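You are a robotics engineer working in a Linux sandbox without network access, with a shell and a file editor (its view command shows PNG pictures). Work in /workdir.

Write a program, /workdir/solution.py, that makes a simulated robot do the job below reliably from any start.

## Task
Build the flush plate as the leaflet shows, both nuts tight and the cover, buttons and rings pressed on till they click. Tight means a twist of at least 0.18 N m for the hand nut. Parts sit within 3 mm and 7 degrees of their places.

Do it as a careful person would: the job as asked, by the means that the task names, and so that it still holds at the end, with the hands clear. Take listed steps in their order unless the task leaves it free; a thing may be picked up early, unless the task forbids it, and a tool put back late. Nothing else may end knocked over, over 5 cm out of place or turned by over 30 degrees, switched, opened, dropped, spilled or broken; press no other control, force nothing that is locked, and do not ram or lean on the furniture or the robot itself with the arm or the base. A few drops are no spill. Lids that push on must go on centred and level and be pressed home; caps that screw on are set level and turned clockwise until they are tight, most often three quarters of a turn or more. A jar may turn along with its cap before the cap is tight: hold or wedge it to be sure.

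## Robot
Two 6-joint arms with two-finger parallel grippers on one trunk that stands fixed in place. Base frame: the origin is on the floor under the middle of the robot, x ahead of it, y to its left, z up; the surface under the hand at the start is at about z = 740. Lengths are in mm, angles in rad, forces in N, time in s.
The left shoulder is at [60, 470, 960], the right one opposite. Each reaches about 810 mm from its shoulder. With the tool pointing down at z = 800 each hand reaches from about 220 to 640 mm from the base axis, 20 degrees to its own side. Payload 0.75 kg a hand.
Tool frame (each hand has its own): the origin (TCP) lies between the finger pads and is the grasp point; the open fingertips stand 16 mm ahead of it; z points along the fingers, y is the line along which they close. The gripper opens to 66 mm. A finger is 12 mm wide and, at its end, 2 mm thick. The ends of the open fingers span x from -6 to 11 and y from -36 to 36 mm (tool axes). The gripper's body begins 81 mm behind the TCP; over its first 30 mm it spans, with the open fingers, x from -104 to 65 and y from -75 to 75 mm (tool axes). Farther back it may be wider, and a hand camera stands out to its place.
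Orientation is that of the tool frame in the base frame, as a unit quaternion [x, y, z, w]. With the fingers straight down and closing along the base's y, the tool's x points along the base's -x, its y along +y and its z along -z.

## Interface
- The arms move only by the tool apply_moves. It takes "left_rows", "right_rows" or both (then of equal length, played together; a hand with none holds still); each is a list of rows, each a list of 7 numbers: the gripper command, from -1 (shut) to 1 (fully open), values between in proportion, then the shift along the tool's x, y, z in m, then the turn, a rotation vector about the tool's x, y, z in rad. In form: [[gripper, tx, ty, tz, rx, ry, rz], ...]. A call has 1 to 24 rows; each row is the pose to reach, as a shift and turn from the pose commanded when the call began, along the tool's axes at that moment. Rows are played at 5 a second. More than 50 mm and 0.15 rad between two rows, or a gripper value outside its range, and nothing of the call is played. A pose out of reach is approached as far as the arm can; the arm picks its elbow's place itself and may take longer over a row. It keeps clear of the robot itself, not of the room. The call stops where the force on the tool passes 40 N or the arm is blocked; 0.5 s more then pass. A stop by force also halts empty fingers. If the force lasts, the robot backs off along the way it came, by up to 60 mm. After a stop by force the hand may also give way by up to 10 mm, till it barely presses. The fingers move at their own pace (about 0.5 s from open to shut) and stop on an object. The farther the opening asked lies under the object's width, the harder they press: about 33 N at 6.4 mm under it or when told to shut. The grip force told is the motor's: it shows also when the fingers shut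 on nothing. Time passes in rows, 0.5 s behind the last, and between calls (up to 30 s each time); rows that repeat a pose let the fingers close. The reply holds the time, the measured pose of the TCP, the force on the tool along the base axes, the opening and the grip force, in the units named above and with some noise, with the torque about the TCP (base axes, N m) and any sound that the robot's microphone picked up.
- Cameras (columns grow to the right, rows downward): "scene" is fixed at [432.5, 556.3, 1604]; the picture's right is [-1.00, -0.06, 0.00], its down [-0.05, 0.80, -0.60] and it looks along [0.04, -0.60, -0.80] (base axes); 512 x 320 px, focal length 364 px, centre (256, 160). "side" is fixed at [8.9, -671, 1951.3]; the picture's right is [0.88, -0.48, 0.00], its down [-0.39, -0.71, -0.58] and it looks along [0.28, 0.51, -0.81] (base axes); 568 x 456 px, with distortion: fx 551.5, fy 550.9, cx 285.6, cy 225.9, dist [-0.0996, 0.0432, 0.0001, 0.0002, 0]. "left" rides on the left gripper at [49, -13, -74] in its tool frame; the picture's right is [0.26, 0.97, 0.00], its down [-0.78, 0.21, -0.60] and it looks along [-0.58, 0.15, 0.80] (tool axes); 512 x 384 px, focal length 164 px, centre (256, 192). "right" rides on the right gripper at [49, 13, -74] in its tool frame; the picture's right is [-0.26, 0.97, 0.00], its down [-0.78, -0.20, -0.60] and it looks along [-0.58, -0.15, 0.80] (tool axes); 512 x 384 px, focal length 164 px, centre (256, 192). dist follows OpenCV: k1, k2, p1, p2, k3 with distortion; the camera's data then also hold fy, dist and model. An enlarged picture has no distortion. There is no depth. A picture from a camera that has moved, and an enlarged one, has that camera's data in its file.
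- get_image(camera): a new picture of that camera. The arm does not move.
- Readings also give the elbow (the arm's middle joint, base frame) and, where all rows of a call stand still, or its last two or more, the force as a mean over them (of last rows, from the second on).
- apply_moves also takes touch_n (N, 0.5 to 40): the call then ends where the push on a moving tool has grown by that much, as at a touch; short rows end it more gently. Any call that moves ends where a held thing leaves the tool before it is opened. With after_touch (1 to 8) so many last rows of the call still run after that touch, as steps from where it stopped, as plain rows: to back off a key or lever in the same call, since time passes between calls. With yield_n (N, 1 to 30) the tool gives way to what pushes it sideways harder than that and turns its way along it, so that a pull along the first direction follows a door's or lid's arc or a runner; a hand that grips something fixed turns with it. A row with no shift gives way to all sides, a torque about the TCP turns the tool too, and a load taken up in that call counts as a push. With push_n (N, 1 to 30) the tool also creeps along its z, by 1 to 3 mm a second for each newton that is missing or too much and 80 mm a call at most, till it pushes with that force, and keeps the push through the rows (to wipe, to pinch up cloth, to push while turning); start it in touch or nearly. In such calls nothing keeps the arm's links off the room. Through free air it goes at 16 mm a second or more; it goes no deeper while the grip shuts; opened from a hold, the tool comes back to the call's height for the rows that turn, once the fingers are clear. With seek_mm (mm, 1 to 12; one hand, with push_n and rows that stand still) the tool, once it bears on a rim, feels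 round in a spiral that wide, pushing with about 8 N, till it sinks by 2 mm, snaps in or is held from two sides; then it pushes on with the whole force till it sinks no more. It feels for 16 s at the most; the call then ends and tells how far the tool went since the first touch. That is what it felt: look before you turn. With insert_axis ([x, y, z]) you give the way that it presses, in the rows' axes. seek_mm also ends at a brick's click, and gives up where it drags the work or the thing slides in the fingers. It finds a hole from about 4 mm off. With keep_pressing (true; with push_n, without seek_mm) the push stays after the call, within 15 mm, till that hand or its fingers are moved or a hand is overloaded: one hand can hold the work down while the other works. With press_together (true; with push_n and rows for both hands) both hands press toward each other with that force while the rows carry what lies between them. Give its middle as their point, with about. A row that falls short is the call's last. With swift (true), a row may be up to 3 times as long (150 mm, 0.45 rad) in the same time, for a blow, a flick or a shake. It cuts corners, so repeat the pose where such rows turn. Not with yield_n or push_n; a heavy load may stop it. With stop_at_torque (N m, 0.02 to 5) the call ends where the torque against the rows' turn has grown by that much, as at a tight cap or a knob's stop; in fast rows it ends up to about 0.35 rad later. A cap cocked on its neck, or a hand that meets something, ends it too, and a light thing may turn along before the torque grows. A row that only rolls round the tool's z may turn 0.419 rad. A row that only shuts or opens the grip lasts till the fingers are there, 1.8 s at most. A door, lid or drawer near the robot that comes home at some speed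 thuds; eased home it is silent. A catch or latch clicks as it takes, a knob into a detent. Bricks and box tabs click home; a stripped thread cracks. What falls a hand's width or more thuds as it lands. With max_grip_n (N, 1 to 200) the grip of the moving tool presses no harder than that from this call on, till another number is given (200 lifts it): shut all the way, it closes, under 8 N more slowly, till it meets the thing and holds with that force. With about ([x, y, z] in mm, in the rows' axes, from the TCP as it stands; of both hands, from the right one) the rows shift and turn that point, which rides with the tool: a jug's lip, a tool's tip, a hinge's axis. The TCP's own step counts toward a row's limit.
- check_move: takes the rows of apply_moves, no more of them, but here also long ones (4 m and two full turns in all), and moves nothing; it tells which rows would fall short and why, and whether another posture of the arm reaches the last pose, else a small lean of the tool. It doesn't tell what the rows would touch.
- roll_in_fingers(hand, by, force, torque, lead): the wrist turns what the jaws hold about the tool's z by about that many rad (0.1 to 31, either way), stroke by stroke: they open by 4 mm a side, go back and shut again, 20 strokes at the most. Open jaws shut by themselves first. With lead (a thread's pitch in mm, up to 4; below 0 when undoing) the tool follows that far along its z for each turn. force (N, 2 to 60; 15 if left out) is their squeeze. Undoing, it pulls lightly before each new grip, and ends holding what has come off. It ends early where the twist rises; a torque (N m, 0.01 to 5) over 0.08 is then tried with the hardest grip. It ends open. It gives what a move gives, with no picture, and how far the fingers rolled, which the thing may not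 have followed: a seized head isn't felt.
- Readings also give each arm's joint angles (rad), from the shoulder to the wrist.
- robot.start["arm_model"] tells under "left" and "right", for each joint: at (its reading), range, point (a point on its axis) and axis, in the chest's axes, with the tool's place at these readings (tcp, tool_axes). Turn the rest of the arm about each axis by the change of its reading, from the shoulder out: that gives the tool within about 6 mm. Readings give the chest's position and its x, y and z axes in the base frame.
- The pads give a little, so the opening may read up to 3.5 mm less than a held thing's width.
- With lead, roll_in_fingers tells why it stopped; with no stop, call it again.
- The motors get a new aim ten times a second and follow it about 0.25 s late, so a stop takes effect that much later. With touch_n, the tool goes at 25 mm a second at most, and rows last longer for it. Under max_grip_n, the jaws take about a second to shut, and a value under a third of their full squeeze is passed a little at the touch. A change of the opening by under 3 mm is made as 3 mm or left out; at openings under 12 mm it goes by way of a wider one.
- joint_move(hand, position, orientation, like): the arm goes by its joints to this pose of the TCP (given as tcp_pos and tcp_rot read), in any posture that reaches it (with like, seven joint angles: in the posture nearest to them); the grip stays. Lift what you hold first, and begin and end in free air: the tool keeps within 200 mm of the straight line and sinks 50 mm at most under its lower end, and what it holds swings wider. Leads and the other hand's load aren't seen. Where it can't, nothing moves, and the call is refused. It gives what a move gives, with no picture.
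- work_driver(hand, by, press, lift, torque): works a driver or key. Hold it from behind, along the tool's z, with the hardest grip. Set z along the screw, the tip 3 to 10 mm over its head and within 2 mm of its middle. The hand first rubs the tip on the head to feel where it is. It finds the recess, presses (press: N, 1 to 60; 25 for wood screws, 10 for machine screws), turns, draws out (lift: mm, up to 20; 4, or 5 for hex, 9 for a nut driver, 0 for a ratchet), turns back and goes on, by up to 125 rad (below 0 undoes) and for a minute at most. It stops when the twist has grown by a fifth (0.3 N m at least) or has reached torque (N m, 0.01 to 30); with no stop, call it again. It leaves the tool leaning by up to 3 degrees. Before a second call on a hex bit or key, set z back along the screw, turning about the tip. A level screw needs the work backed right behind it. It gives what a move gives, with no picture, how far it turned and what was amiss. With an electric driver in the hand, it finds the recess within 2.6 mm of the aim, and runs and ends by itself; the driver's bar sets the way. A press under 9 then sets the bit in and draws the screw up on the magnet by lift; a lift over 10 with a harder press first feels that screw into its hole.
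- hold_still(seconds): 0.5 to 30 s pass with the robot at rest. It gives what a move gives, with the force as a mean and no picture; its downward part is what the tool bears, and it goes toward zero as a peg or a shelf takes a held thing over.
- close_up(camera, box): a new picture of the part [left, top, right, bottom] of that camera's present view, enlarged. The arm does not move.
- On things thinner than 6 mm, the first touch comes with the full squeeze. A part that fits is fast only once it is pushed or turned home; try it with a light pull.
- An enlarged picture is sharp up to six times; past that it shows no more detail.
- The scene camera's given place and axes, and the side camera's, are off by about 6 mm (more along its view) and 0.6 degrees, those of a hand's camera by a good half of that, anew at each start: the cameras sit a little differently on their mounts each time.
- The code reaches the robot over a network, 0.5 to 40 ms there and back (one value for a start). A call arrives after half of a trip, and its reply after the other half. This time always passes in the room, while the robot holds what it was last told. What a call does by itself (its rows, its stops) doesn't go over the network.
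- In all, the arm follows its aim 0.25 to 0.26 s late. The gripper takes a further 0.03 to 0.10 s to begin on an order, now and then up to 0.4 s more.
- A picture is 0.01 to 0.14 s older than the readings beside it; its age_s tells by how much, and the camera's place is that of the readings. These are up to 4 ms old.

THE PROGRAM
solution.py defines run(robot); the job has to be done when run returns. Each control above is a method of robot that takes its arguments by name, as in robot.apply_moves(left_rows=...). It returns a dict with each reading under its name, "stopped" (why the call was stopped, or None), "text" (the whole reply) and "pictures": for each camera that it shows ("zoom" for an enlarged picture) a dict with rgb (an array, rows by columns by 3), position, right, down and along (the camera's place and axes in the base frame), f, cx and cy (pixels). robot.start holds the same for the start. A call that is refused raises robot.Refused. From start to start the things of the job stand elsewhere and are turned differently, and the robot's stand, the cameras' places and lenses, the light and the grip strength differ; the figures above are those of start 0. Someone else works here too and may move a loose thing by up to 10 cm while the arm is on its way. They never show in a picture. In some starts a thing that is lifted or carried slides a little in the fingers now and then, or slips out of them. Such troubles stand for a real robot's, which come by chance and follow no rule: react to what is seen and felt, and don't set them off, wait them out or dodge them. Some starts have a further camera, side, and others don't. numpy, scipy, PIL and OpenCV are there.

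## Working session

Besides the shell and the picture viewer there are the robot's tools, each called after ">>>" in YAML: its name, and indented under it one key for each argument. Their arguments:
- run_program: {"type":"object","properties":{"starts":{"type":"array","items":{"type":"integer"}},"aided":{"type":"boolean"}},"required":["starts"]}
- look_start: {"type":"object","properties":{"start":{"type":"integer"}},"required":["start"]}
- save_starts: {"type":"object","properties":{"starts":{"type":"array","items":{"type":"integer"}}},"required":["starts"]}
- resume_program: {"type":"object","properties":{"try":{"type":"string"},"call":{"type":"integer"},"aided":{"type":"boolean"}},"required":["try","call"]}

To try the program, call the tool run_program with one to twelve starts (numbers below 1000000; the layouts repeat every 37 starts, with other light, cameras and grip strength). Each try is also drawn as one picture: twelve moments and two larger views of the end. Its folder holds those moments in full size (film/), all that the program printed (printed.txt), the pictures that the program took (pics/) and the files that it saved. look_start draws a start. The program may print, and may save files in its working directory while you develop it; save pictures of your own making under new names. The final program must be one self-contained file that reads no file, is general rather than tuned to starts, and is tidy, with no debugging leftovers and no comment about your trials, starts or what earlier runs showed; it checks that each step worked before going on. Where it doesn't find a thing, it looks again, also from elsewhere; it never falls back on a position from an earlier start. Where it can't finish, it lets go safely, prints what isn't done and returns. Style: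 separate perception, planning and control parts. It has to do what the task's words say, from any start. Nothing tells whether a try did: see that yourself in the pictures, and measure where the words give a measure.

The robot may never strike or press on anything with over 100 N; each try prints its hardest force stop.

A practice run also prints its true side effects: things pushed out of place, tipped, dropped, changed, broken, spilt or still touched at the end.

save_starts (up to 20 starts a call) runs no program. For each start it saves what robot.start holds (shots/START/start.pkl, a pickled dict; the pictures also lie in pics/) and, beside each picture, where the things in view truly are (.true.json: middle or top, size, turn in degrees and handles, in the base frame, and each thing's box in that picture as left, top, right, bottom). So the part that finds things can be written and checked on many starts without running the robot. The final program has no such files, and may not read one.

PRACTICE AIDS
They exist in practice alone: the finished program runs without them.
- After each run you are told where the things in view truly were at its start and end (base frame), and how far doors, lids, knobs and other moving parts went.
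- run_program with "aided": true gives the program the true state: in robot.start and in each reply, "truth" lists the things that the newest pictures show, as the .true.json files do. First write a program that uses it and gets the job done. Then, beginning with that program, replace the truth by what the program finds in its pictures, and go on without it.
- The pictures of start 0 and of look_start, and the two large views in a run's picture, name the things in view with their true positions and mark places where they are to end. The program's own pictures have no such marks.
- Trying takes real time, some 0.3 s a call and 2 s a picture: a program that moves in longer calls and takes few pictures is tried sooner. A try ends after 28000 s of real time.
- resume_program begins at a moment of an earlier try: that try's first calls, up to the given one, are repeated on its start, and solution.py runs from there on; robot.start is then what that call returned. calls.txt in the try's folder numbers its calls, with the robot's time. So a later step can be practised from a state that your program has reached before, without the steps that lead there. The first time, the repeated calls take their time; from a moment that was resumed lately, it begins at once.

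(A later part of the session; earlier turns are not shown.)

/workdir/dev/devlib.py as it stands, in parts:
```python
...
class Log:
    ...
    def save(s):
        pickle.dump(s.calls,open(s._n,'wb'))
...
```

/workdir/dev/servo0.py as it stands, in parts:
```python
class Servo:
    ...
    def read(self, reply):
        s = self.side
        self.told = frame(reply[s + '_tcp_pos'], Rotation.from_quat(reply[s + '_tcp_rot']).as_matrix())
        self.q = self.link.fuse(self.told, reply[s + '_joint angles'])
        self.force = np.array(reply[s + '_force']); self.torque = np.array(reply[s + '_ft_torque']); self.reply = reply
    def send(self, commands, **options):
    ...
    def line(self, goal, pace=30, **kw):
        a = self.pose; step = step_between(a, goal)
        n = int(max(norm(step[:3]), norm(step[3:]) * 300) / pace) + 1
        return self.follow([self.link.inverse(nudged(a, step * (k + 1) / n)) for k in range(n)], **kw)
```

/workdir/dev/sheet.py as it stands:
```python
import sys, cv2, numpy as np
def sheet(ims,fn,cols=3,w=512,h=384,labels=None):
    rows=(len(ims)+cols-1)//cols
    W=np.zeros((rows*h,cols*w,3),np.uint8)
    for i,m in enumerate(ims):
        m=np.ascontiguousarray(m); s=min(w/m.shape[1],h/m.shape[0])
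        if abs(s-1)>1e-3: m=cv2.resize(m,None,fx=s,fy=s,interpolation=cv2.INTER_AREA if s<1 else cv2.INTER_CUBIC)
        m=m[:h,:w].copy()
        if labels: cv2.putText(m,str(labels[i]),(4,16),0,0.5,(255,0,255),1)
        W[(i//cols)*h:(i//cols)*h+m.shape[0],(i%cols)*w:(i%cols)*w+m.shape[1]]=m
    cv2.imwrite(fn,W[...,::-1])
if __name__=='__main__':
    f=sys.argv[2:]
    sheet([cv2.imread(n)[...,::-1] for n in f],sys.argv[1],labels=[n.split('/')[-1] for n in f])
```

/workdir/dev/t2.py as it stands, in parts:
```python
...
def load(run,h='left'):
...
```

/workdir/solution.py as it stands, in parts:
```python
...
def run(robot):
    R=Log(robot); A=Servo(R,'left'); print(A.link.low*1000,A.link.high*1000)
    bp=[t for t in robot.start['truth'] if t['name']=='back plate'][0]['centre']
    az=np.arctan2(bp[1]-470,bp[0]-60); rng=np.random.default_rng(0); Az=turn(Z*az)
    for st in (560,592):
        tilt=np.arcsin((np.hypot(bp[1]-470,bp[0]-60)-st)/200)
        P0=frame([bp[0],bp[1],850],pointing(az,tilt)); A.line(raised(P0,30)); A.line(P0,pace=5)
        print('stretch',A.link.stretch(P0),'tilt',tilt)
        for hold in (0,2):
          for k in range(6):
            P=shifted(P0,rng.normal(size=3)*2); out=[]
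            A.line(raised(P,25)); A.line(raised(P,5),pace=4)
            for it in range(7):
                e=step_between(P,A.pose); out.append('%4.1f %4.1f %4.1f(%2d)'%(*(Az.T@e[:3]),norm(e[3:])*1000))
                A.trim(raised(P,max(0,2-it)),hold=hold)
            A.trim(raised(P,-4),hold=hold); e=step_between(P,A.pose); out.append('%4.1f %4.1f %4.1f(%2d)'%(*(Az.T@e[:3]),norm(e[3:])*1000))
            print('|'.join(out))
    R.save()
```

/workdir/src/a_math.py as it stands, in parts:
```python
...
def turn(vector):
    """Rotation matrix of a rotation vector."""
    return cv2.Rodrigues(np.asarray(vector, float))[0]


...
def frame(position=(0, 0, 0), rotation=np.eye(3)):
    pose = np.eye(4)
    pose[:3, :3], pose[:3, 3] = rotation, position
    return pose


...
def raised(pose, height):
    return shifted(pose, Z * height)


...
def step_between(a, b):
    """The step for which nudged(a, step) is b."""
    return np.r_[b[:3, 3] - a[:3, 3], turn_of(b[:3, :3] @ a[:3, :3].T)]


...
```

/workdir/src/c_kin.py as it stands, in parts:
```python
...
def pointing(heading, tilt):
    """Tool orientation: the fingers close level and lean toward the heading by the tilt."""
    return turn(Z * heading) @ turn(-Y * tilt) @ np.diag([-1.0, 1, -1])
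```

```bash
cd /workdir/dev; cat > t3.py <<'E'
from t2 import *
K,s,O=load(sys.argv[1]); a,b=int(sys.argv[2]),int(sys.argv[3]); q0=O[a]['q']
f=lambda v:' '.join('%6.1f'%x for x in v)
for o in O[a:b]:
    A=turn(Z*o['q'][0]).T; F=A@o['r']['left_force']; M=A@o['r']['left_ft_torque']
    print(len(o['kw']['left_rows']),'qc',f((o['qc']-q0)[[0,1,2,4]]*1e3),' q',f((o['q']-q0)[[0,1,2,4]]*1e3),' F',f(F),'M %5.2f'%M[1], 'err',f(A@(o['P']-o['C'])[:3,3]), '%5.1f'%(1e3*(A@step_between(o['C'],o['P'])[3:])[1]))
E
python3 t3.py 011_start10 64 94; echo; python3 t3.py 011_start10 125 145
```

```text
3 qc    4.4    4.7    3.1    1.0  q    0.0    0.0    0.0    0.0  F    1.3   -0.4    3.4 M  0.21 err    1.6   -3.1    4.0  -8.7
3 qc    5.0    4.7    3.1  -10.2  q    1.6    6.4   -2.6   -0.0  F  -13.2   -0.1   -0.8 M -0.09 err   -0.7   -2.7    0.4   4.4
3 qc    1.0    4.7    3.1  -17.5  q    1.3    8.9   -9.2   -3.9  F   -5.2   -0.2    1.1 M  0.21 err    0.1   -1.0    0.9   5.5
3 qc    0.4    4.7    3.1   -9.7  q    1.4    9.3   -7.2   -7.7  F    0.3    0.6    1.4 M -0.03 err    1.7   -0.5    0.7  -4.3
3 qc   -0.4    4.7    3.1   -5.0  q    1.4    9.4   -6.5   -1.7  F   -8.0   -0.0    0.4 M -0.21 err    1.4   -0.1    0.3  -0.8
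3 qc   -1.1    4.7    3.1  -10.0  q    1.3   10.8  -13.5    4.3  F  -15.8    0.2   -0.1 M -0.21 err    0.9    0.3    1.2   4.1
3 qc   -1.8    4.7    3.1  -10.0  q    0.9   11.5   -6.6   -8.9  F    6.3    0.8    1.7 M  0.20 err    1.6    0.5   -0.9  -2.2
3 qc   -1.8    4.7    3.1   -6.2  q    1.3   11.2   -5.5   -5.0  F   -3.7   -0.1   -0.4 M -0.23 err    1.3    1.3   -1.1  -0.7
2 qc   -4.0  -28.9  -61.7   66.0  q   -1.1    8.1  -83.0   78.9  F   18.9   -0.3   -1.9 M  0.21 err   -0.6    1.4  -16.0  27.6
4 qc   -4.0   -1.0   -9.0   -1.5  q   -1.7    4.9  -16.9    3.1  F    5.3    0.3    1.1 M  0.20 err    0.5    0.6   -1.1   2.8
3 qc   -0.0    0.1   -9.0  -12.4  q   -1.6    4.7  -18.1    2.0  F  -13.4    0.3    1.3 M -0.07 err   -0.9   -1.9   -0.4   8.9
3 qc    0.6    3.7   -9.0  -21.8  q   -1.2    5.5  -19.6   -8.6  F   -2.1    0.1    2.5 M  0.22 err   -0.0   -2.4    1.9   4.9
3 qc    0.6    8.9   -9.0  -17.2  q   -0.5   10.8  -17.1   -7.9  F  -15.6   -0.1    0.8 M -0.18 err    0.1   -1.5    1.1   3.0
3 qc    0.6    8.9   -9.0  -23.6  q   -0.7   12.0  -16.1  -20.1  F   -1.1   -0.1    1.9 M  0.08 err    0.8   -1.8    0.4  -1.3
3 qc    0.6    8.9   -9.0  -15.8  q   -0.3   12.1  -16.7  -18.3  F    0.9   -0.5    1.3 M -0.19 err    2.1   -1.5    0.8  -7.4
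3 qc   -3.2    8.9   -9.0   -9.1  q   -0.3   12.5   -9.8  -11.8  F   -3.1   -0.3    0.2 M -0.22 err    0.3    0.8   -1.8  -0.5
3 qc   -3.8    8.9   -9.0  -22.4  q   -0.5   12.5  -15.7  -15.9  F   -2.1    0.1    1.3 M  0.22 err    0.1    1.2   -0.2   3.5
3 qc   -3.8   13.9   -9.0  -22.4  q   -1.9   13.2  -16.0  -16.5  F   -0.1    0.1    3.7 M  0.18 err    0.8    1.1    2.5  -1.5
1 qc    0.3  -40.3  -48.0   50.6  q   -1.5  -16.0  -36.1   44.1  F   15.1   -1.3   -2.4 M  0.17 err   -3.5   -1.4  -18.8  29.0
5 qc    1.0    4.2  -22.4    4.6  q   -1.7    1.4  -31.3   10.9  F    0.2    1.1    3.6 M  0.23 err    1.3   -2.4    4.5  -5.7
3 qc    2.4   18.4  -22.4   12.7  q   -2.1   15.3  -24.8   14.5  F   -8.6    0.1    0.9 M -0.18 err    0.6   -3.8    2.6  -4.1
3 qc    4.1   18.4  -22.4    0.5  q   -0.0   18.8  -27.5   11.1  F   -8.9    0.4    1.0 M  0.21 err   -0.7   -3.8    1.0   5.4
3 qc    4.1   18.4  -22.4   -2.6  q    0.9   18.9  -27.2    7.6  F   -8.3   -0.0    1.2 M  0.20 err   -0.8   -2.9    0.8   5.8
3 qc    0.1   18.4  -22.4   -2.6  q    0.9   19.3  -27.7    7.9  F   -5.9   -0.1    1.3 M  0.15 err   -0.7   -0.9    0.7   7.1
3 qc   -1.2   18.4  -22.4   -2.6  q    1.0   19.2  -27.4    3.3  F   -6.0   -0.1    2.1 M  0.22 err    0.1   -0.8    0.9   0.6
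3 qc   -2.5   18.4  -22.4    1.7  q    0.9   21.8  -33.7   12.1  F  -15.7    0.1    0.4 M -0.17 err    0.5   -0.0    1.2   2.5
3 qc   -3.8   18.4  -22.4    8.0  q   -2.3   22.3  -34.3   15.9  F   -3.4    1.0    1.4 M -0.03 err    1.1    0.2    1.3  -0.6
3 qc    0.2   30.4  -22.4    1.6  q   -2.2   32.6  -36.3   18.0  F   -7.8   -0.9    2.4 M  0.18 err    0.2   -1.3    2.6   3.9
2 qc   -8.2  -47.7  -29.0   38.4  q   -3.8  -16.6  -31.3   44.7  F    3.1    0.7   -5.5 M -0.22 err   -3.2    2.2  -18.6  35.0
4 qc  -10.8  -11.5    4.2  -10.7  q   -4.8  -11.3  -14.5    5.2  F    1.2   -0.6    3.1 M  0.20 err    1.6    2.1    5.6  -4.0

6 qc   -5.3  -18.0   21.2  -14.9  q    0.0    0.0    0.0    0.0  F   -6.3    0.8    0.3 M  0.10 err   -0.7    1.3   -4.5  11.6
1 qc   -1.6  -18.0   21.2  -24.2  q   -0.7    9.3  -33.3    9.0  F    5.2    0.1    0.7 M  0.17 err    1.2   -0.9    0.0   5.5
1 qc   -0.1    5.3   21.2  -12.1  q   -0.7   13.0    4.7   -7.7  F    5.9   -0.0    1.6 M  0.22 err    1.7   -1.0    0.4  -3.9
1 qc    1.3    5.3   21.2  -30.1  q    0.1   25.4  -21.2    2.1  F  -10.1   -0.3    1.8 M  0.15 err   -0.1   -1.8    0.6   9.8
1 qc    1.9    5.3   21.2  -34.8  q   -0.2   28.7   -1.6  -23.2  F   14.7   -1.3    0.1 M  0.21 err   -0.5   -2.4   -7.3  11.7
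1 qc    2.9    5.3   21.2  -40.4  q   -0.3   29.6    4.0  -31.2  F   16.4   -0.1   -1.8 M  0.17 err   -1.3   -2.2   -9.6  15.5
1 qc    3.9    5.3   21.2  -40.4  q    0.9   28.8    5.9  -32.6  F    7.0    0.0   -2.0 M  0.03 err   -1.3   -1.7   -9.7  15.5
1 qc    3.9    5.3   21.2  -40.4  q    1.3   26.1  -21.9  -14.2  F   -8.7   -0.7    0.9 M  0.02 err    1.1   -1.8    0.5   3.0
1 qc   -0.1    5.3   21.2  -24.5  q    1.6   27.2    0.4  -15.9  F    2.9   -0.1   -0.4 M -0.20 err   -0.2   -0.3   -7.0   7.9
2 qc    5.9   75.2 -235.3  151.1  q    5.9   96.7 -269.0  174.4  F   -3.5   -0.6    1.8 M -0.06 err   -1.4   -1.5   -3.0  11.6
4 qc    1.9    6.2  -93.9   38.0  q    5.3   79.6 -230.3  107.7  F    3.8    0.3   -0.8 M  0.13 err    2.1    1.6   -3.1   6.2
1 qc    0.2   59.0  -93.9   55.8  q    4.5   93.8 -167.3   92.6  F   -8.3    0.1    1.1 M -0.12 err    2.1    1.5    1.2  -2.0
1 qc   -0.8   59.0  -93.9   32.4  q    3.0  109.6 -185.1   82.0  F    5.0    0.2   -1.2 M  0.16 err    0.8    1.5   -3.1   8.5
1 qc    3.2   59.0  -93.9   30.2  q    2.5  113.2 -145.8   54.0  F   17.3    0.1   -4.2 M  0.20 err   -1.7   -0.6  -17.4  25.9
1 qc    4.3   59.0  -93.9   13.3  q    3.2  102.5 -185.3   65.8  F  -10.8   -0.0    0.9 M -0.15 err    1.2   -0.8    1.3   4.5
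1 qc    4.3   59.0  -93.9   35.7  q    2.7  106.1 -218.2  104.3  F  -12.7   -0.3    3.4 M -0.15 err    3.1   -1.5    9.1  -9.8
1 qc    5.1   59.0  -93.9   45.7  q    2.9  104.1 -204.5  104.8  F  -12.2   -0.1    3.5 M -0.15 err    3.0   -2.6    6.2  -6.4
1 qc    5.8   59.0  -93.9   36.7  q    3.7  105.4 -201.7   96.9  F    0.6   -0.1    2.9 M  0.21 err    2.1   -2.8    4.6  -1.9
1 qc    5.8   59.0  -93.9   36.7  q    3.9  104.8 -214.0  101.3  F  -13.2   -0.2    3.8 M -0.22 err    3.4   -2.3    8.8  -9.2
1 qc   10.0  -38.8   -9.1   28.1  q    7.7   15.8  -75.1   61.1  F   19.7   -1.5   -0.5 M  0.20 err    0.6   -2.5  -12.9  21.5
```

```bash
cd /workdir; python3 - <<'E'
s=open('solution.py').read()
a=s.index('    for st in')
s=s[:a]+'''    st=590
    tilt=np.arcsin((np.hypot(bp[1]-470,bp[0]-60)-st)/200)
    P0=frame([bp[0],bp[1],850],pointing(az,tilt)); A.line(raised(P0,30)); A.line(P0,pace=5)
    c=A.command.copy()
    for k in range(6): A.send([c]*3)
    for k in range(8): A.send([c+np.array([0,0,0,0,0,.002*k])]*3)
    c=A.command.copy()
    for k in range(8): A.send([c+np.array([.001*k,0,0,0,0,0])]*3)
    c=A.command.copy()
    for k in range(12): A.send([c+np.array([0,0,0,0,-.002*k,0])]*3)
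    c=A.command.copy()
    for k in range(10): A.send([c+np.array([0,0,0,0,.012*(k%2),0])]*3)
    for k in range(8): A.send([c+np.array([0,0,0,0,.012*(k%2),0])]*20)
    R.save()
'''
open('solution.py','w').write(s)
E
```

```text
(no output)
```

>>> run_program:
  starts: [10]
  aided: true

```text
start 10: the program ran to its end; ended at 92 s after 54 calls; force stops 0; side effects: none; picture: runs/012_start10/film.png
truly, at the start (base frame, mm): cross brace middle [607.0, 255.0, 764.0], turned -90.0 degrees; red push rod middle [384.0, 130.0, 766.0], turned 140.0 degrees; return spring middle [444.0, 142.0, 756.0], turned -75.0 degrees; blue push rod middle [356.0, 211.0, 766.0], turned -173.0 degrees; return spring middle [521.0, 315.0, 756.0], turned -78.0 degrees; hand nut middle [337.0, 166.0, 757.0], turned 95.0 degrees; large flush button middle [344.0, -113.0, 761.0], turned -22.0 degrees; hand nut middle [322.0, 91.0, 757.0], turned -36.0 degrees; small flush button middle [337.0, -187.0, 761.0], turned -50.0 degrees; cover plate middle [496.0, -219.0, 767.0], turned -90.0 degrees; large trim ring middle [517.0, 180.0, 754.0], turned -90.0 degrees; small trim ring middle [348.0, -11.0, 754.0], turned -115.0 degrees; back plate middle [472.0, 15.0, 769.0], turned -90.0 degrees; flush plate leaflet middle [634.0, -55.0, 897.0], turned -90.0 degrees; flush plate board middle [502.0, 5.0, 749.0], turned -90.0 degrees; guest soap middle [385.0, -380.0, 751.0], turned -90.0 degrees
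truly, at the end (base frame, mm): cross brace middle [607.0, 255.0, 764.0], turned -90.0 degrees; red push rod middle [384.0, 130.0, 766.0], turned 140.0 degrees; return spring middle [444.0, 142.0, 756.0], turned -75.0 degrees; blue push rod middle [356.0, 211.0, 766.0], turned -173.0 degrees; return spring middle [521.0, 315.0, 756.0], turned -78.0 degrees; hand nut middle [337.0, 166.0, 757.0], turned 95.0 degrees; large flush button middle [344.0, -113.0, 761.0], turned -22.0 degrees; hand nut middle [322.0, 91.0, 757.0], turned -36.0 degrees; small flush button middle [337.0, -187.0, 761.0], turned -50.0 degrees; cover plate middle [496.0, -219.0, 767.0], turned -90.0 degrees; large trim ring middle [517.0, 180.0, 754.0], turned -90.0 degrees; small trim ring middle [348.0, -11.0, 754.0], turned -115.0 degrees; back plate middle [472.0, 15.0, 769.0], turned -90.0 degrees; flush plate board middle [502.0, 5.0, 749.0], turned -90.0 degrees; flush plate leaflet middle [634.0, -55.0, 897.0], turned -90.0 degrees; guest soap middle [385.0, -380.0, 751.0], turned -90.0 degrees
[-3054.3 -3190.   -161.3 -3053.8 -1832.7 -3055.2] [3054.4 -153.1 2910.5 3054.9 2199.  3053.5]
```

```bash
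cd /workdir/dev; python3 t3.py 012_start10 1 60
```

```text
5 qc   -3.6  -43.5   36.6  -21.5  q    0.0    0.0    0.0    0.0  F   21.9    0.7   -2.2 M  0.17 err   -1.4    1.2  -15.3  27.8
3 qc   -3.6  -43.5   36.6  -21.5  q   -0.1   -0.6    0.3   -0.2  F   14.9   -0.1   -2.2 M  0.14 err   -1.3    1.1  -15.0  27.8
3 qc   -3.6  -43.5   36.6  -21.5  q    0.0   -1.1    0.5   -0.6  F   14.8   -0.2   -2.7 M  0.09 err   -1.2    1.3  -14.8  27.8
3 qc   -3.6  -43.5   36.6  -21.5  q   -0.3   -1.5    0.5   -0.9  F   13.5    0.8   -2.9 M  0.09 err   -1.1    1.2  -14.5  26.0
3 qc   -3.6  -43.5   36.6  -21.5  q   -0.2   -1.9    0.3   -0.7  F   13.9   -0.6   -1.4 M  0.11 err   -1.1    1.3  -14.2  26.0
3 qc   -3.6  -43.5   36.6  -21.5  q   -0.3   -2.6    0.3   -0.6  F   12.6    0.9   -1.7 M  0.06 err   -1.0    1.2  -13.8  26.0
3 qc   -3.6  -43.5   36.6  -21.5  q   -0.5   -3.2    0.3   -1.0  F   12.2   -0.4   -2.1 M  0.06 err   -0.9    1.0  -13.4  23.4
3 qc   -3.6  -43.5   36.6  -21.5  q   -0.6   -3.6    0.1   -0.9  F   11.4   -0.8   -1.7 M  0.05 err   -0.8    1.0  -13.1  23.4
3 qc   -3.6  -43.5   36.6  -21.5  q   -0.6   -4.0    0.0   -0.6  F   11.7    0.5   -2.1 M  0.04 err   -0.8    1.0  -12.8  23.4
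3 qc   -3.6  -43.5   36.6  -21.5  q   -0.7   -4.6    0.3   -0.8  F   11.1   -1.3   -1.6 M  0.07 err   -0.8    0.9  -12.6  23.4
3 qc   -3.6  -43.5   36.6  -21.5  q   -0.9   -5.0    0.3   -1.1  F   11.1   -0.3   -3.1 M  0.08 err   -0.7    0.8  -12.3  21.5
3 qc   -3.6  -43.5   36.6  -21.5  q   -1.0   -5.4   -0.1   -1.0  F    9.9   -0.5   -1.2 M  0.04 err   -0.5    0.8  -11.9  21.5
3 qc   -3.6  -43.5   36.6  -21.5  q   -1.3   -5.7   -0.2   -0.9  F   12.3   -0.6   -1.5 M -0.07 err   -0.5    0.4  -11.7  21.5
3 qc   -3.6  -43.5   36.6  -21.5  q   -1.3   -6.3    0.3   -1.0  F   12.6   -0.7   -2.4 M -0.07 err   -0.5    0.4  -11.5  21.5
3 qc   -3.6  -43.5   36.6  -21.5  q   -1.4   -6.7    0.4   -0.6  F    7.9   -0.0   -1.9 M -0.13 err   -0.6    0.3  -11.3  21.5
3 qc   -3.6  -43.5   36.6  -21.5  q   -1.2   -7.0    0.3   -0.8  F    7.2   -0.8   -1.7 M -0.12 err   -0.5    0.3  -11.1  20.7
3 qc   -2.6  -43.5   36.6  -21.5  q   -1.4   -8.1    0.1    0.7  F   -6.1    0.8   -2.2 M -0.19 err   -0.6   -0.3  -10.4  21.5
3 qc   -1.6  -43.5   36.6  -21.5  q   -0.9   -7.2   -2.2    1.6  F   16.5    0.4   -0.6 M  0.23 err   -0.4   -0.8  -10.2  20.7
3 qc   -0.6  -43.5   36.6  -21.5  q   -0.9   -7.7   -1.7    1.4  F   14.7   -0.6    0.3 M  0.21 err   -0.4   -1.4  -10.1  20.7
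3 qc    0.4  -43.5   36.6  -21.5  q   -0.5   -7.9   -1.5    1.6  F   14.3   -0.9    0.2 M  0.17 err   -0.5   -2.0  -10.0  20.7
3 qc    1.4  -43.5   36.6  -21.5  q   -0.3   -8.6    2.1    0.1  F   18.6   -1.6   -0.4 M  0.21 err   -0.9   -2.5  -10.7  20.8
3 qc    2.4  -43.5   36.6  -21.5  q   -0.3  -11.2   24.5  -18.0  F   24.8    0.2   -1.6 M  0.21 err   -1.6   -3.0  -15.9  23.3
3 qc    3.4  -43.5   36.6  -21.5  q   -0.2  -12.0   24.8  -18.1  F   12.9   -0.6   -2.9 M  0.01 err   -1.5   -3.5  -15.5  23.3
3 qc    3.4  -43.5   36.6  -21.5  q   -0.1  -12.3   24.7  -18.6  F   12.2    0.1   -2.3 M  0.00 err   -1.4   -3.4  -15.3  21.5
3 qc    3.4  -43.5   36.6  -23.5  q   -0.3  -13.1   25.0  -18.7  F   11.3   -0.4   -2.8 M  0.01 err   -1.7   -3.3  -15.0  23.5
3 qc    3.4  -43.5   36.6  -25.5  q    0.1  -15.0   20.3  -15.1  F   -3.5    1.4   -4.2 M -0.22 err   -1.6   -3.2  -12.5  22.8
3 qc    3.4  -43.5   36.6  -27.5  q    0.4  -14.9   18.9  -15.1  F   -3.6   -0.4   -3.8 M -0.19 err   -1.8   -3.1  -12.1  22.2
3 qc    3.4  -43.5   36.6  -29.5  q    0.2  -16.6    2.3   -5.9  F  -10.4    0.5   -3.0 M -0.21 err   -0.4   -3.1   -6.0  16.1
3 qc    3.4  -43.5   36.6  -31.5  q    0.5  -17.0    2.4   -6.5  F   -9.8   -0.4   -2.3 M -0.20 err   -0.8   -3.0   -5.8  15.5
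3 qc    3.4  -43.5   36.6  -33.5  q    0.6  -16.6    1.1   -5.8  F   -8.5   -0.0   -2.1 M -0.21 err   -1.1   -3.0   -5.7  17.5
3 qc    3.4  -43.5   36.6  -35.5  q    1.1  -14.8   21.8  -24.3  F   -3.0   -0.1   -2.8 M -0.16 err   -2.1   -2.8  -13.2  25.8
3 qc    3.4  -43.5   36.6  -37.5  q    0.8  -16.7    9.6  -17.5  F   -8.9   -0.9   -3.0 M -0.19 err   -1.2   -2.8   -8.2  19.6
3 qc    3.4  -43.5   36.6  -39.5  q    1.2  -17.3   -0.0  -13.2  F  -11.9   -0.0   -1.1 M -0.18 err   -0.5   -2.6   -4.9  15.4
3 qc    3.4  -43.5   36.6  -41.5  q    1.5  -17.4   -6.6  -12.3  F   10.4    0.2    1.9 M  0.20 err    0.3   -2.7   -2.7  12.0
3 qc    3.4  -43.5   36.6  -43.5  q    1.0  -19.1  -10.7  -10.1  F  -14.8   -0.7   -0.5 M -0.16 err    0.4   -2.6   -0.5  10.3
3 qc    3.4  -43.5   36.6  -43.5  q    1.2  -16.6   -2.7  -20.2  F   12.0   -0.2    0.8 M  0.19 err    0.6   -2.5   -4.4  10.3
3 qc    3.4  -43.5   36.6  -31.5  q    1.6  -16.2   14.0  -20.2  F   -0.4    0.6   -3.1 M -0.20 err   -0.5   -2.4   -9.7  15.5
3 qc    3.4  -43.5   36.6  -43.5  q    1.7  -16.1   13.1  -28.8  F   16.8   -0.2    0.1 M  0.20 err   -0.9   -2.5   -9.6  18.6
3 qc    3.4  -43.5   36.6  -31.5  q    1.5  -16.0   23.2  -25.1  F    5.6   -0.5   -3.3 M -0.19 err   -1.4   -2.4  -12.7  19.9
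3 qc    3.4  -43.5   36.6  -43.5  q    1.3  -18.5    6.0  -21.9  F  -10.9   -0.4   -2.0 M -0.20 err   -0.5   -2.6   -6.0  16.6
3 qc    3.4  -43.5   36.6  -31.5  q    1.3  -16.0   21.1  -25.1  F   20.5    1.1   -1.1 M  0.20 err   -0.9   -2.5  -12.0  18.1
3 qc    3.4  -43.5   36.6  -43.5  q    1.7  -19.1    3.7  -19.5  F   -3.9    0.4   -0.5 M  0.06 err   -0.5   -2.3   -4.9  16.7
3 qc    3.4  -43.5   36.6  -31.5  q    1.8  -17.3   23.0  -22.7  F   -5.5    0.2   -4.2 M -0.21 err   -1.7   -2.4  -11.9  21.8
3 qc    3.4  -43.5   36.6  -43.5  q    2.0  -19.9   -5.2  -13.7  F  -15.9   -0.2   -0.9 M -0.18 err    0.2   -2.2   -1.7  12.2
3 qc    3.4  -43.5   36.6  -31.5  q    2.0  -18.2   11.0  -17.3  F   14.5   -0.5   -0.1 M  0.17 err   -0.2   -2.1   -7.5  13.6
20 qc    3.4  -43.5   36.6  -43.5  q    2.2  -18.4   13.1  -32.5  F   13.6    1.0   -0.5 M  0.16 err    0.1   -2.0   -8.1  12.2
20 qc    3.4  -43.5   36.6  -31.5  q    2.0  -19.7    4.1  -15.6  F    6.1    0.4   -0.2 M -0.05 err    1.1   -2.0   -4.4   7.3
20 qc    3.4  -43.5   36.6  -43.5  q    2.8  -20.0    3.7  -26.2  F    7.8   -0.9    2.1 M  0.19 err    0.9   -1.8   -4.2   7.8
20 qc    3.4  -43.5   36.6  -31.5  q    2.5  -20.6   20.4  -22.1  F   -5.2    0.2   -3.5 M -0.17 err   -0.9   -1.8   -9.0  15.4
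20 qc    3.4  -43.5   36.6  -43.5  q    2.5  -21.0   -1.4  -22.4  F    6.3    0.2    1.3 M  0.16 err    1.3   -1.8   -2.0   5.8
20 qc    3.4  -43.5   36.6  -31.5  q    3.1  -20.5   26.0  -28.2  F    2.4   -0.7   -2.9 M -0.19 err   -0.9   -1.5  -10.7  15.4
20 qc    3.4  -43.5   36.6  -43.5  q    2.7  -21.9   14.3  -30.2  F    0.2    0.4    0.0 M -0.00 err   -0.3   -1.5   -6.4  13.0
20 qc    3.4  -43.5   36.6  -31.5  q    3.4  -22.2   10.6  -18.5  F    8.3   -0.9    1.1 M  0.05 err    0.6   -1.2   -4.9   9.1
```

```bash
cd /workdir/dev
python3 - <<'E'
import pickle,numpy as np
from sheet import sheet
L=pickle.load(open('/workdir/runs/006_start2/log.pkl','rb'))
P=[(i,c[3],n,p) for i,c in enumerate(L) if i>0 for n,p in c[2].get('pictures',{}).items()]
for i,t,n,p in P: print(i,t if not isinstance(t,tuple) else t[0],n,p['f'],end='; ')
Zs=[x for x in P if x[2]=='zoom']
print(len(Zs))
sheet([x[3]['rgb'] for x in Zs[::2][:12]],'/tmp/s.png',cols=4,w=384,h=288,labels=[x[0] for x in Zs[::2][:12]])
E
```

```text
2 fing left 164.3; 3 fing zoom 492.9; 5 fing left 164.3; 6 fing zoom 492.9; 8 fing left 164.3; 9 fing zoom 492.9; 11 fing left 164.3; 12 fing zoom 492.9; 14 fing left 164.3; 15 fing zoom 492.9; 17 fing left 164.3; 18 fing zoom 492.9; 21 cross brace left 164.3; 22 cross brace zoom 438.1; 26 cross brace left 164.3; 27 cross brace zoom 429.2; 31 red push rod left 164.3; 32 red push rod zoom 978.1; 36 red push rod left 164.3; 37 red push rod zoom 970.6; 41 return spring left 164.3; 42 return spring zoom 978.1; 46 return spring left 164.3; 47 return spring zoom 970.6; 51 blue push rod left 164.3; 52 blue push rod zoom 970.6; 56 blue push rod left 164.3; 57 blue push rod zoom 978.1; 61 return spring left 164.3; 62 return spring zoom 978.1; 66 return spring left 164.3; 67 return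 spring zoom 970.6; 71 hand nut left 164.3; 72 hand nut zoom 970.6; 76 hand nut left 164.3; 77 hand nut zoom 978.1; 81 hand nut left 164.3; 82 hand nut zoom 978.1; 86 hand nut left 164.3; 87 hand nut zoom 978.1; 91 large trim ring left 164.3; 92 large trim ring zoom 824.7; 96 large trim ring left 164.3; 97 large trim ring zoom 978.1; 101 back plate left 164.3; 102 back plate zoom 300.4; 106 back plate left 164.3; 107 back plate zoom 288.1; 111 fing right 164.3; 112 fing zoom 492.9; 114 fing right 164.3; 115 fing zoom 492.9; 117 fing right 164.3; 118 fing zoom 492.9; 120 fing right 164.3; 121 fing zoom 492.9; 123 fing right 164.3; 124 fing zoom 492.9; 126 fing right 164.3; 127 fing zoom 492.9; 130 large flush button right 164.3; 131 large flush button zoom 927.8; 135 large flush button right 164.3; 136 large flush button zoom 978.1; 140 small flush button right 164.3; 141 small flush button zoom 978.1; 145 small flush button right 164.3; 146 small flush button zoom 970.6; 150 cover plate right 164.3; 151 cover plate zoom 257.2; 155 cover plate right 164.3; 156 cover plate zoom 266.2; 160 small trim ring right 164.3; 161 small trim ring zoom 888.6; 165 small trim ring right 164.3; 166 small trim ring zoom 978.1; 38
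```

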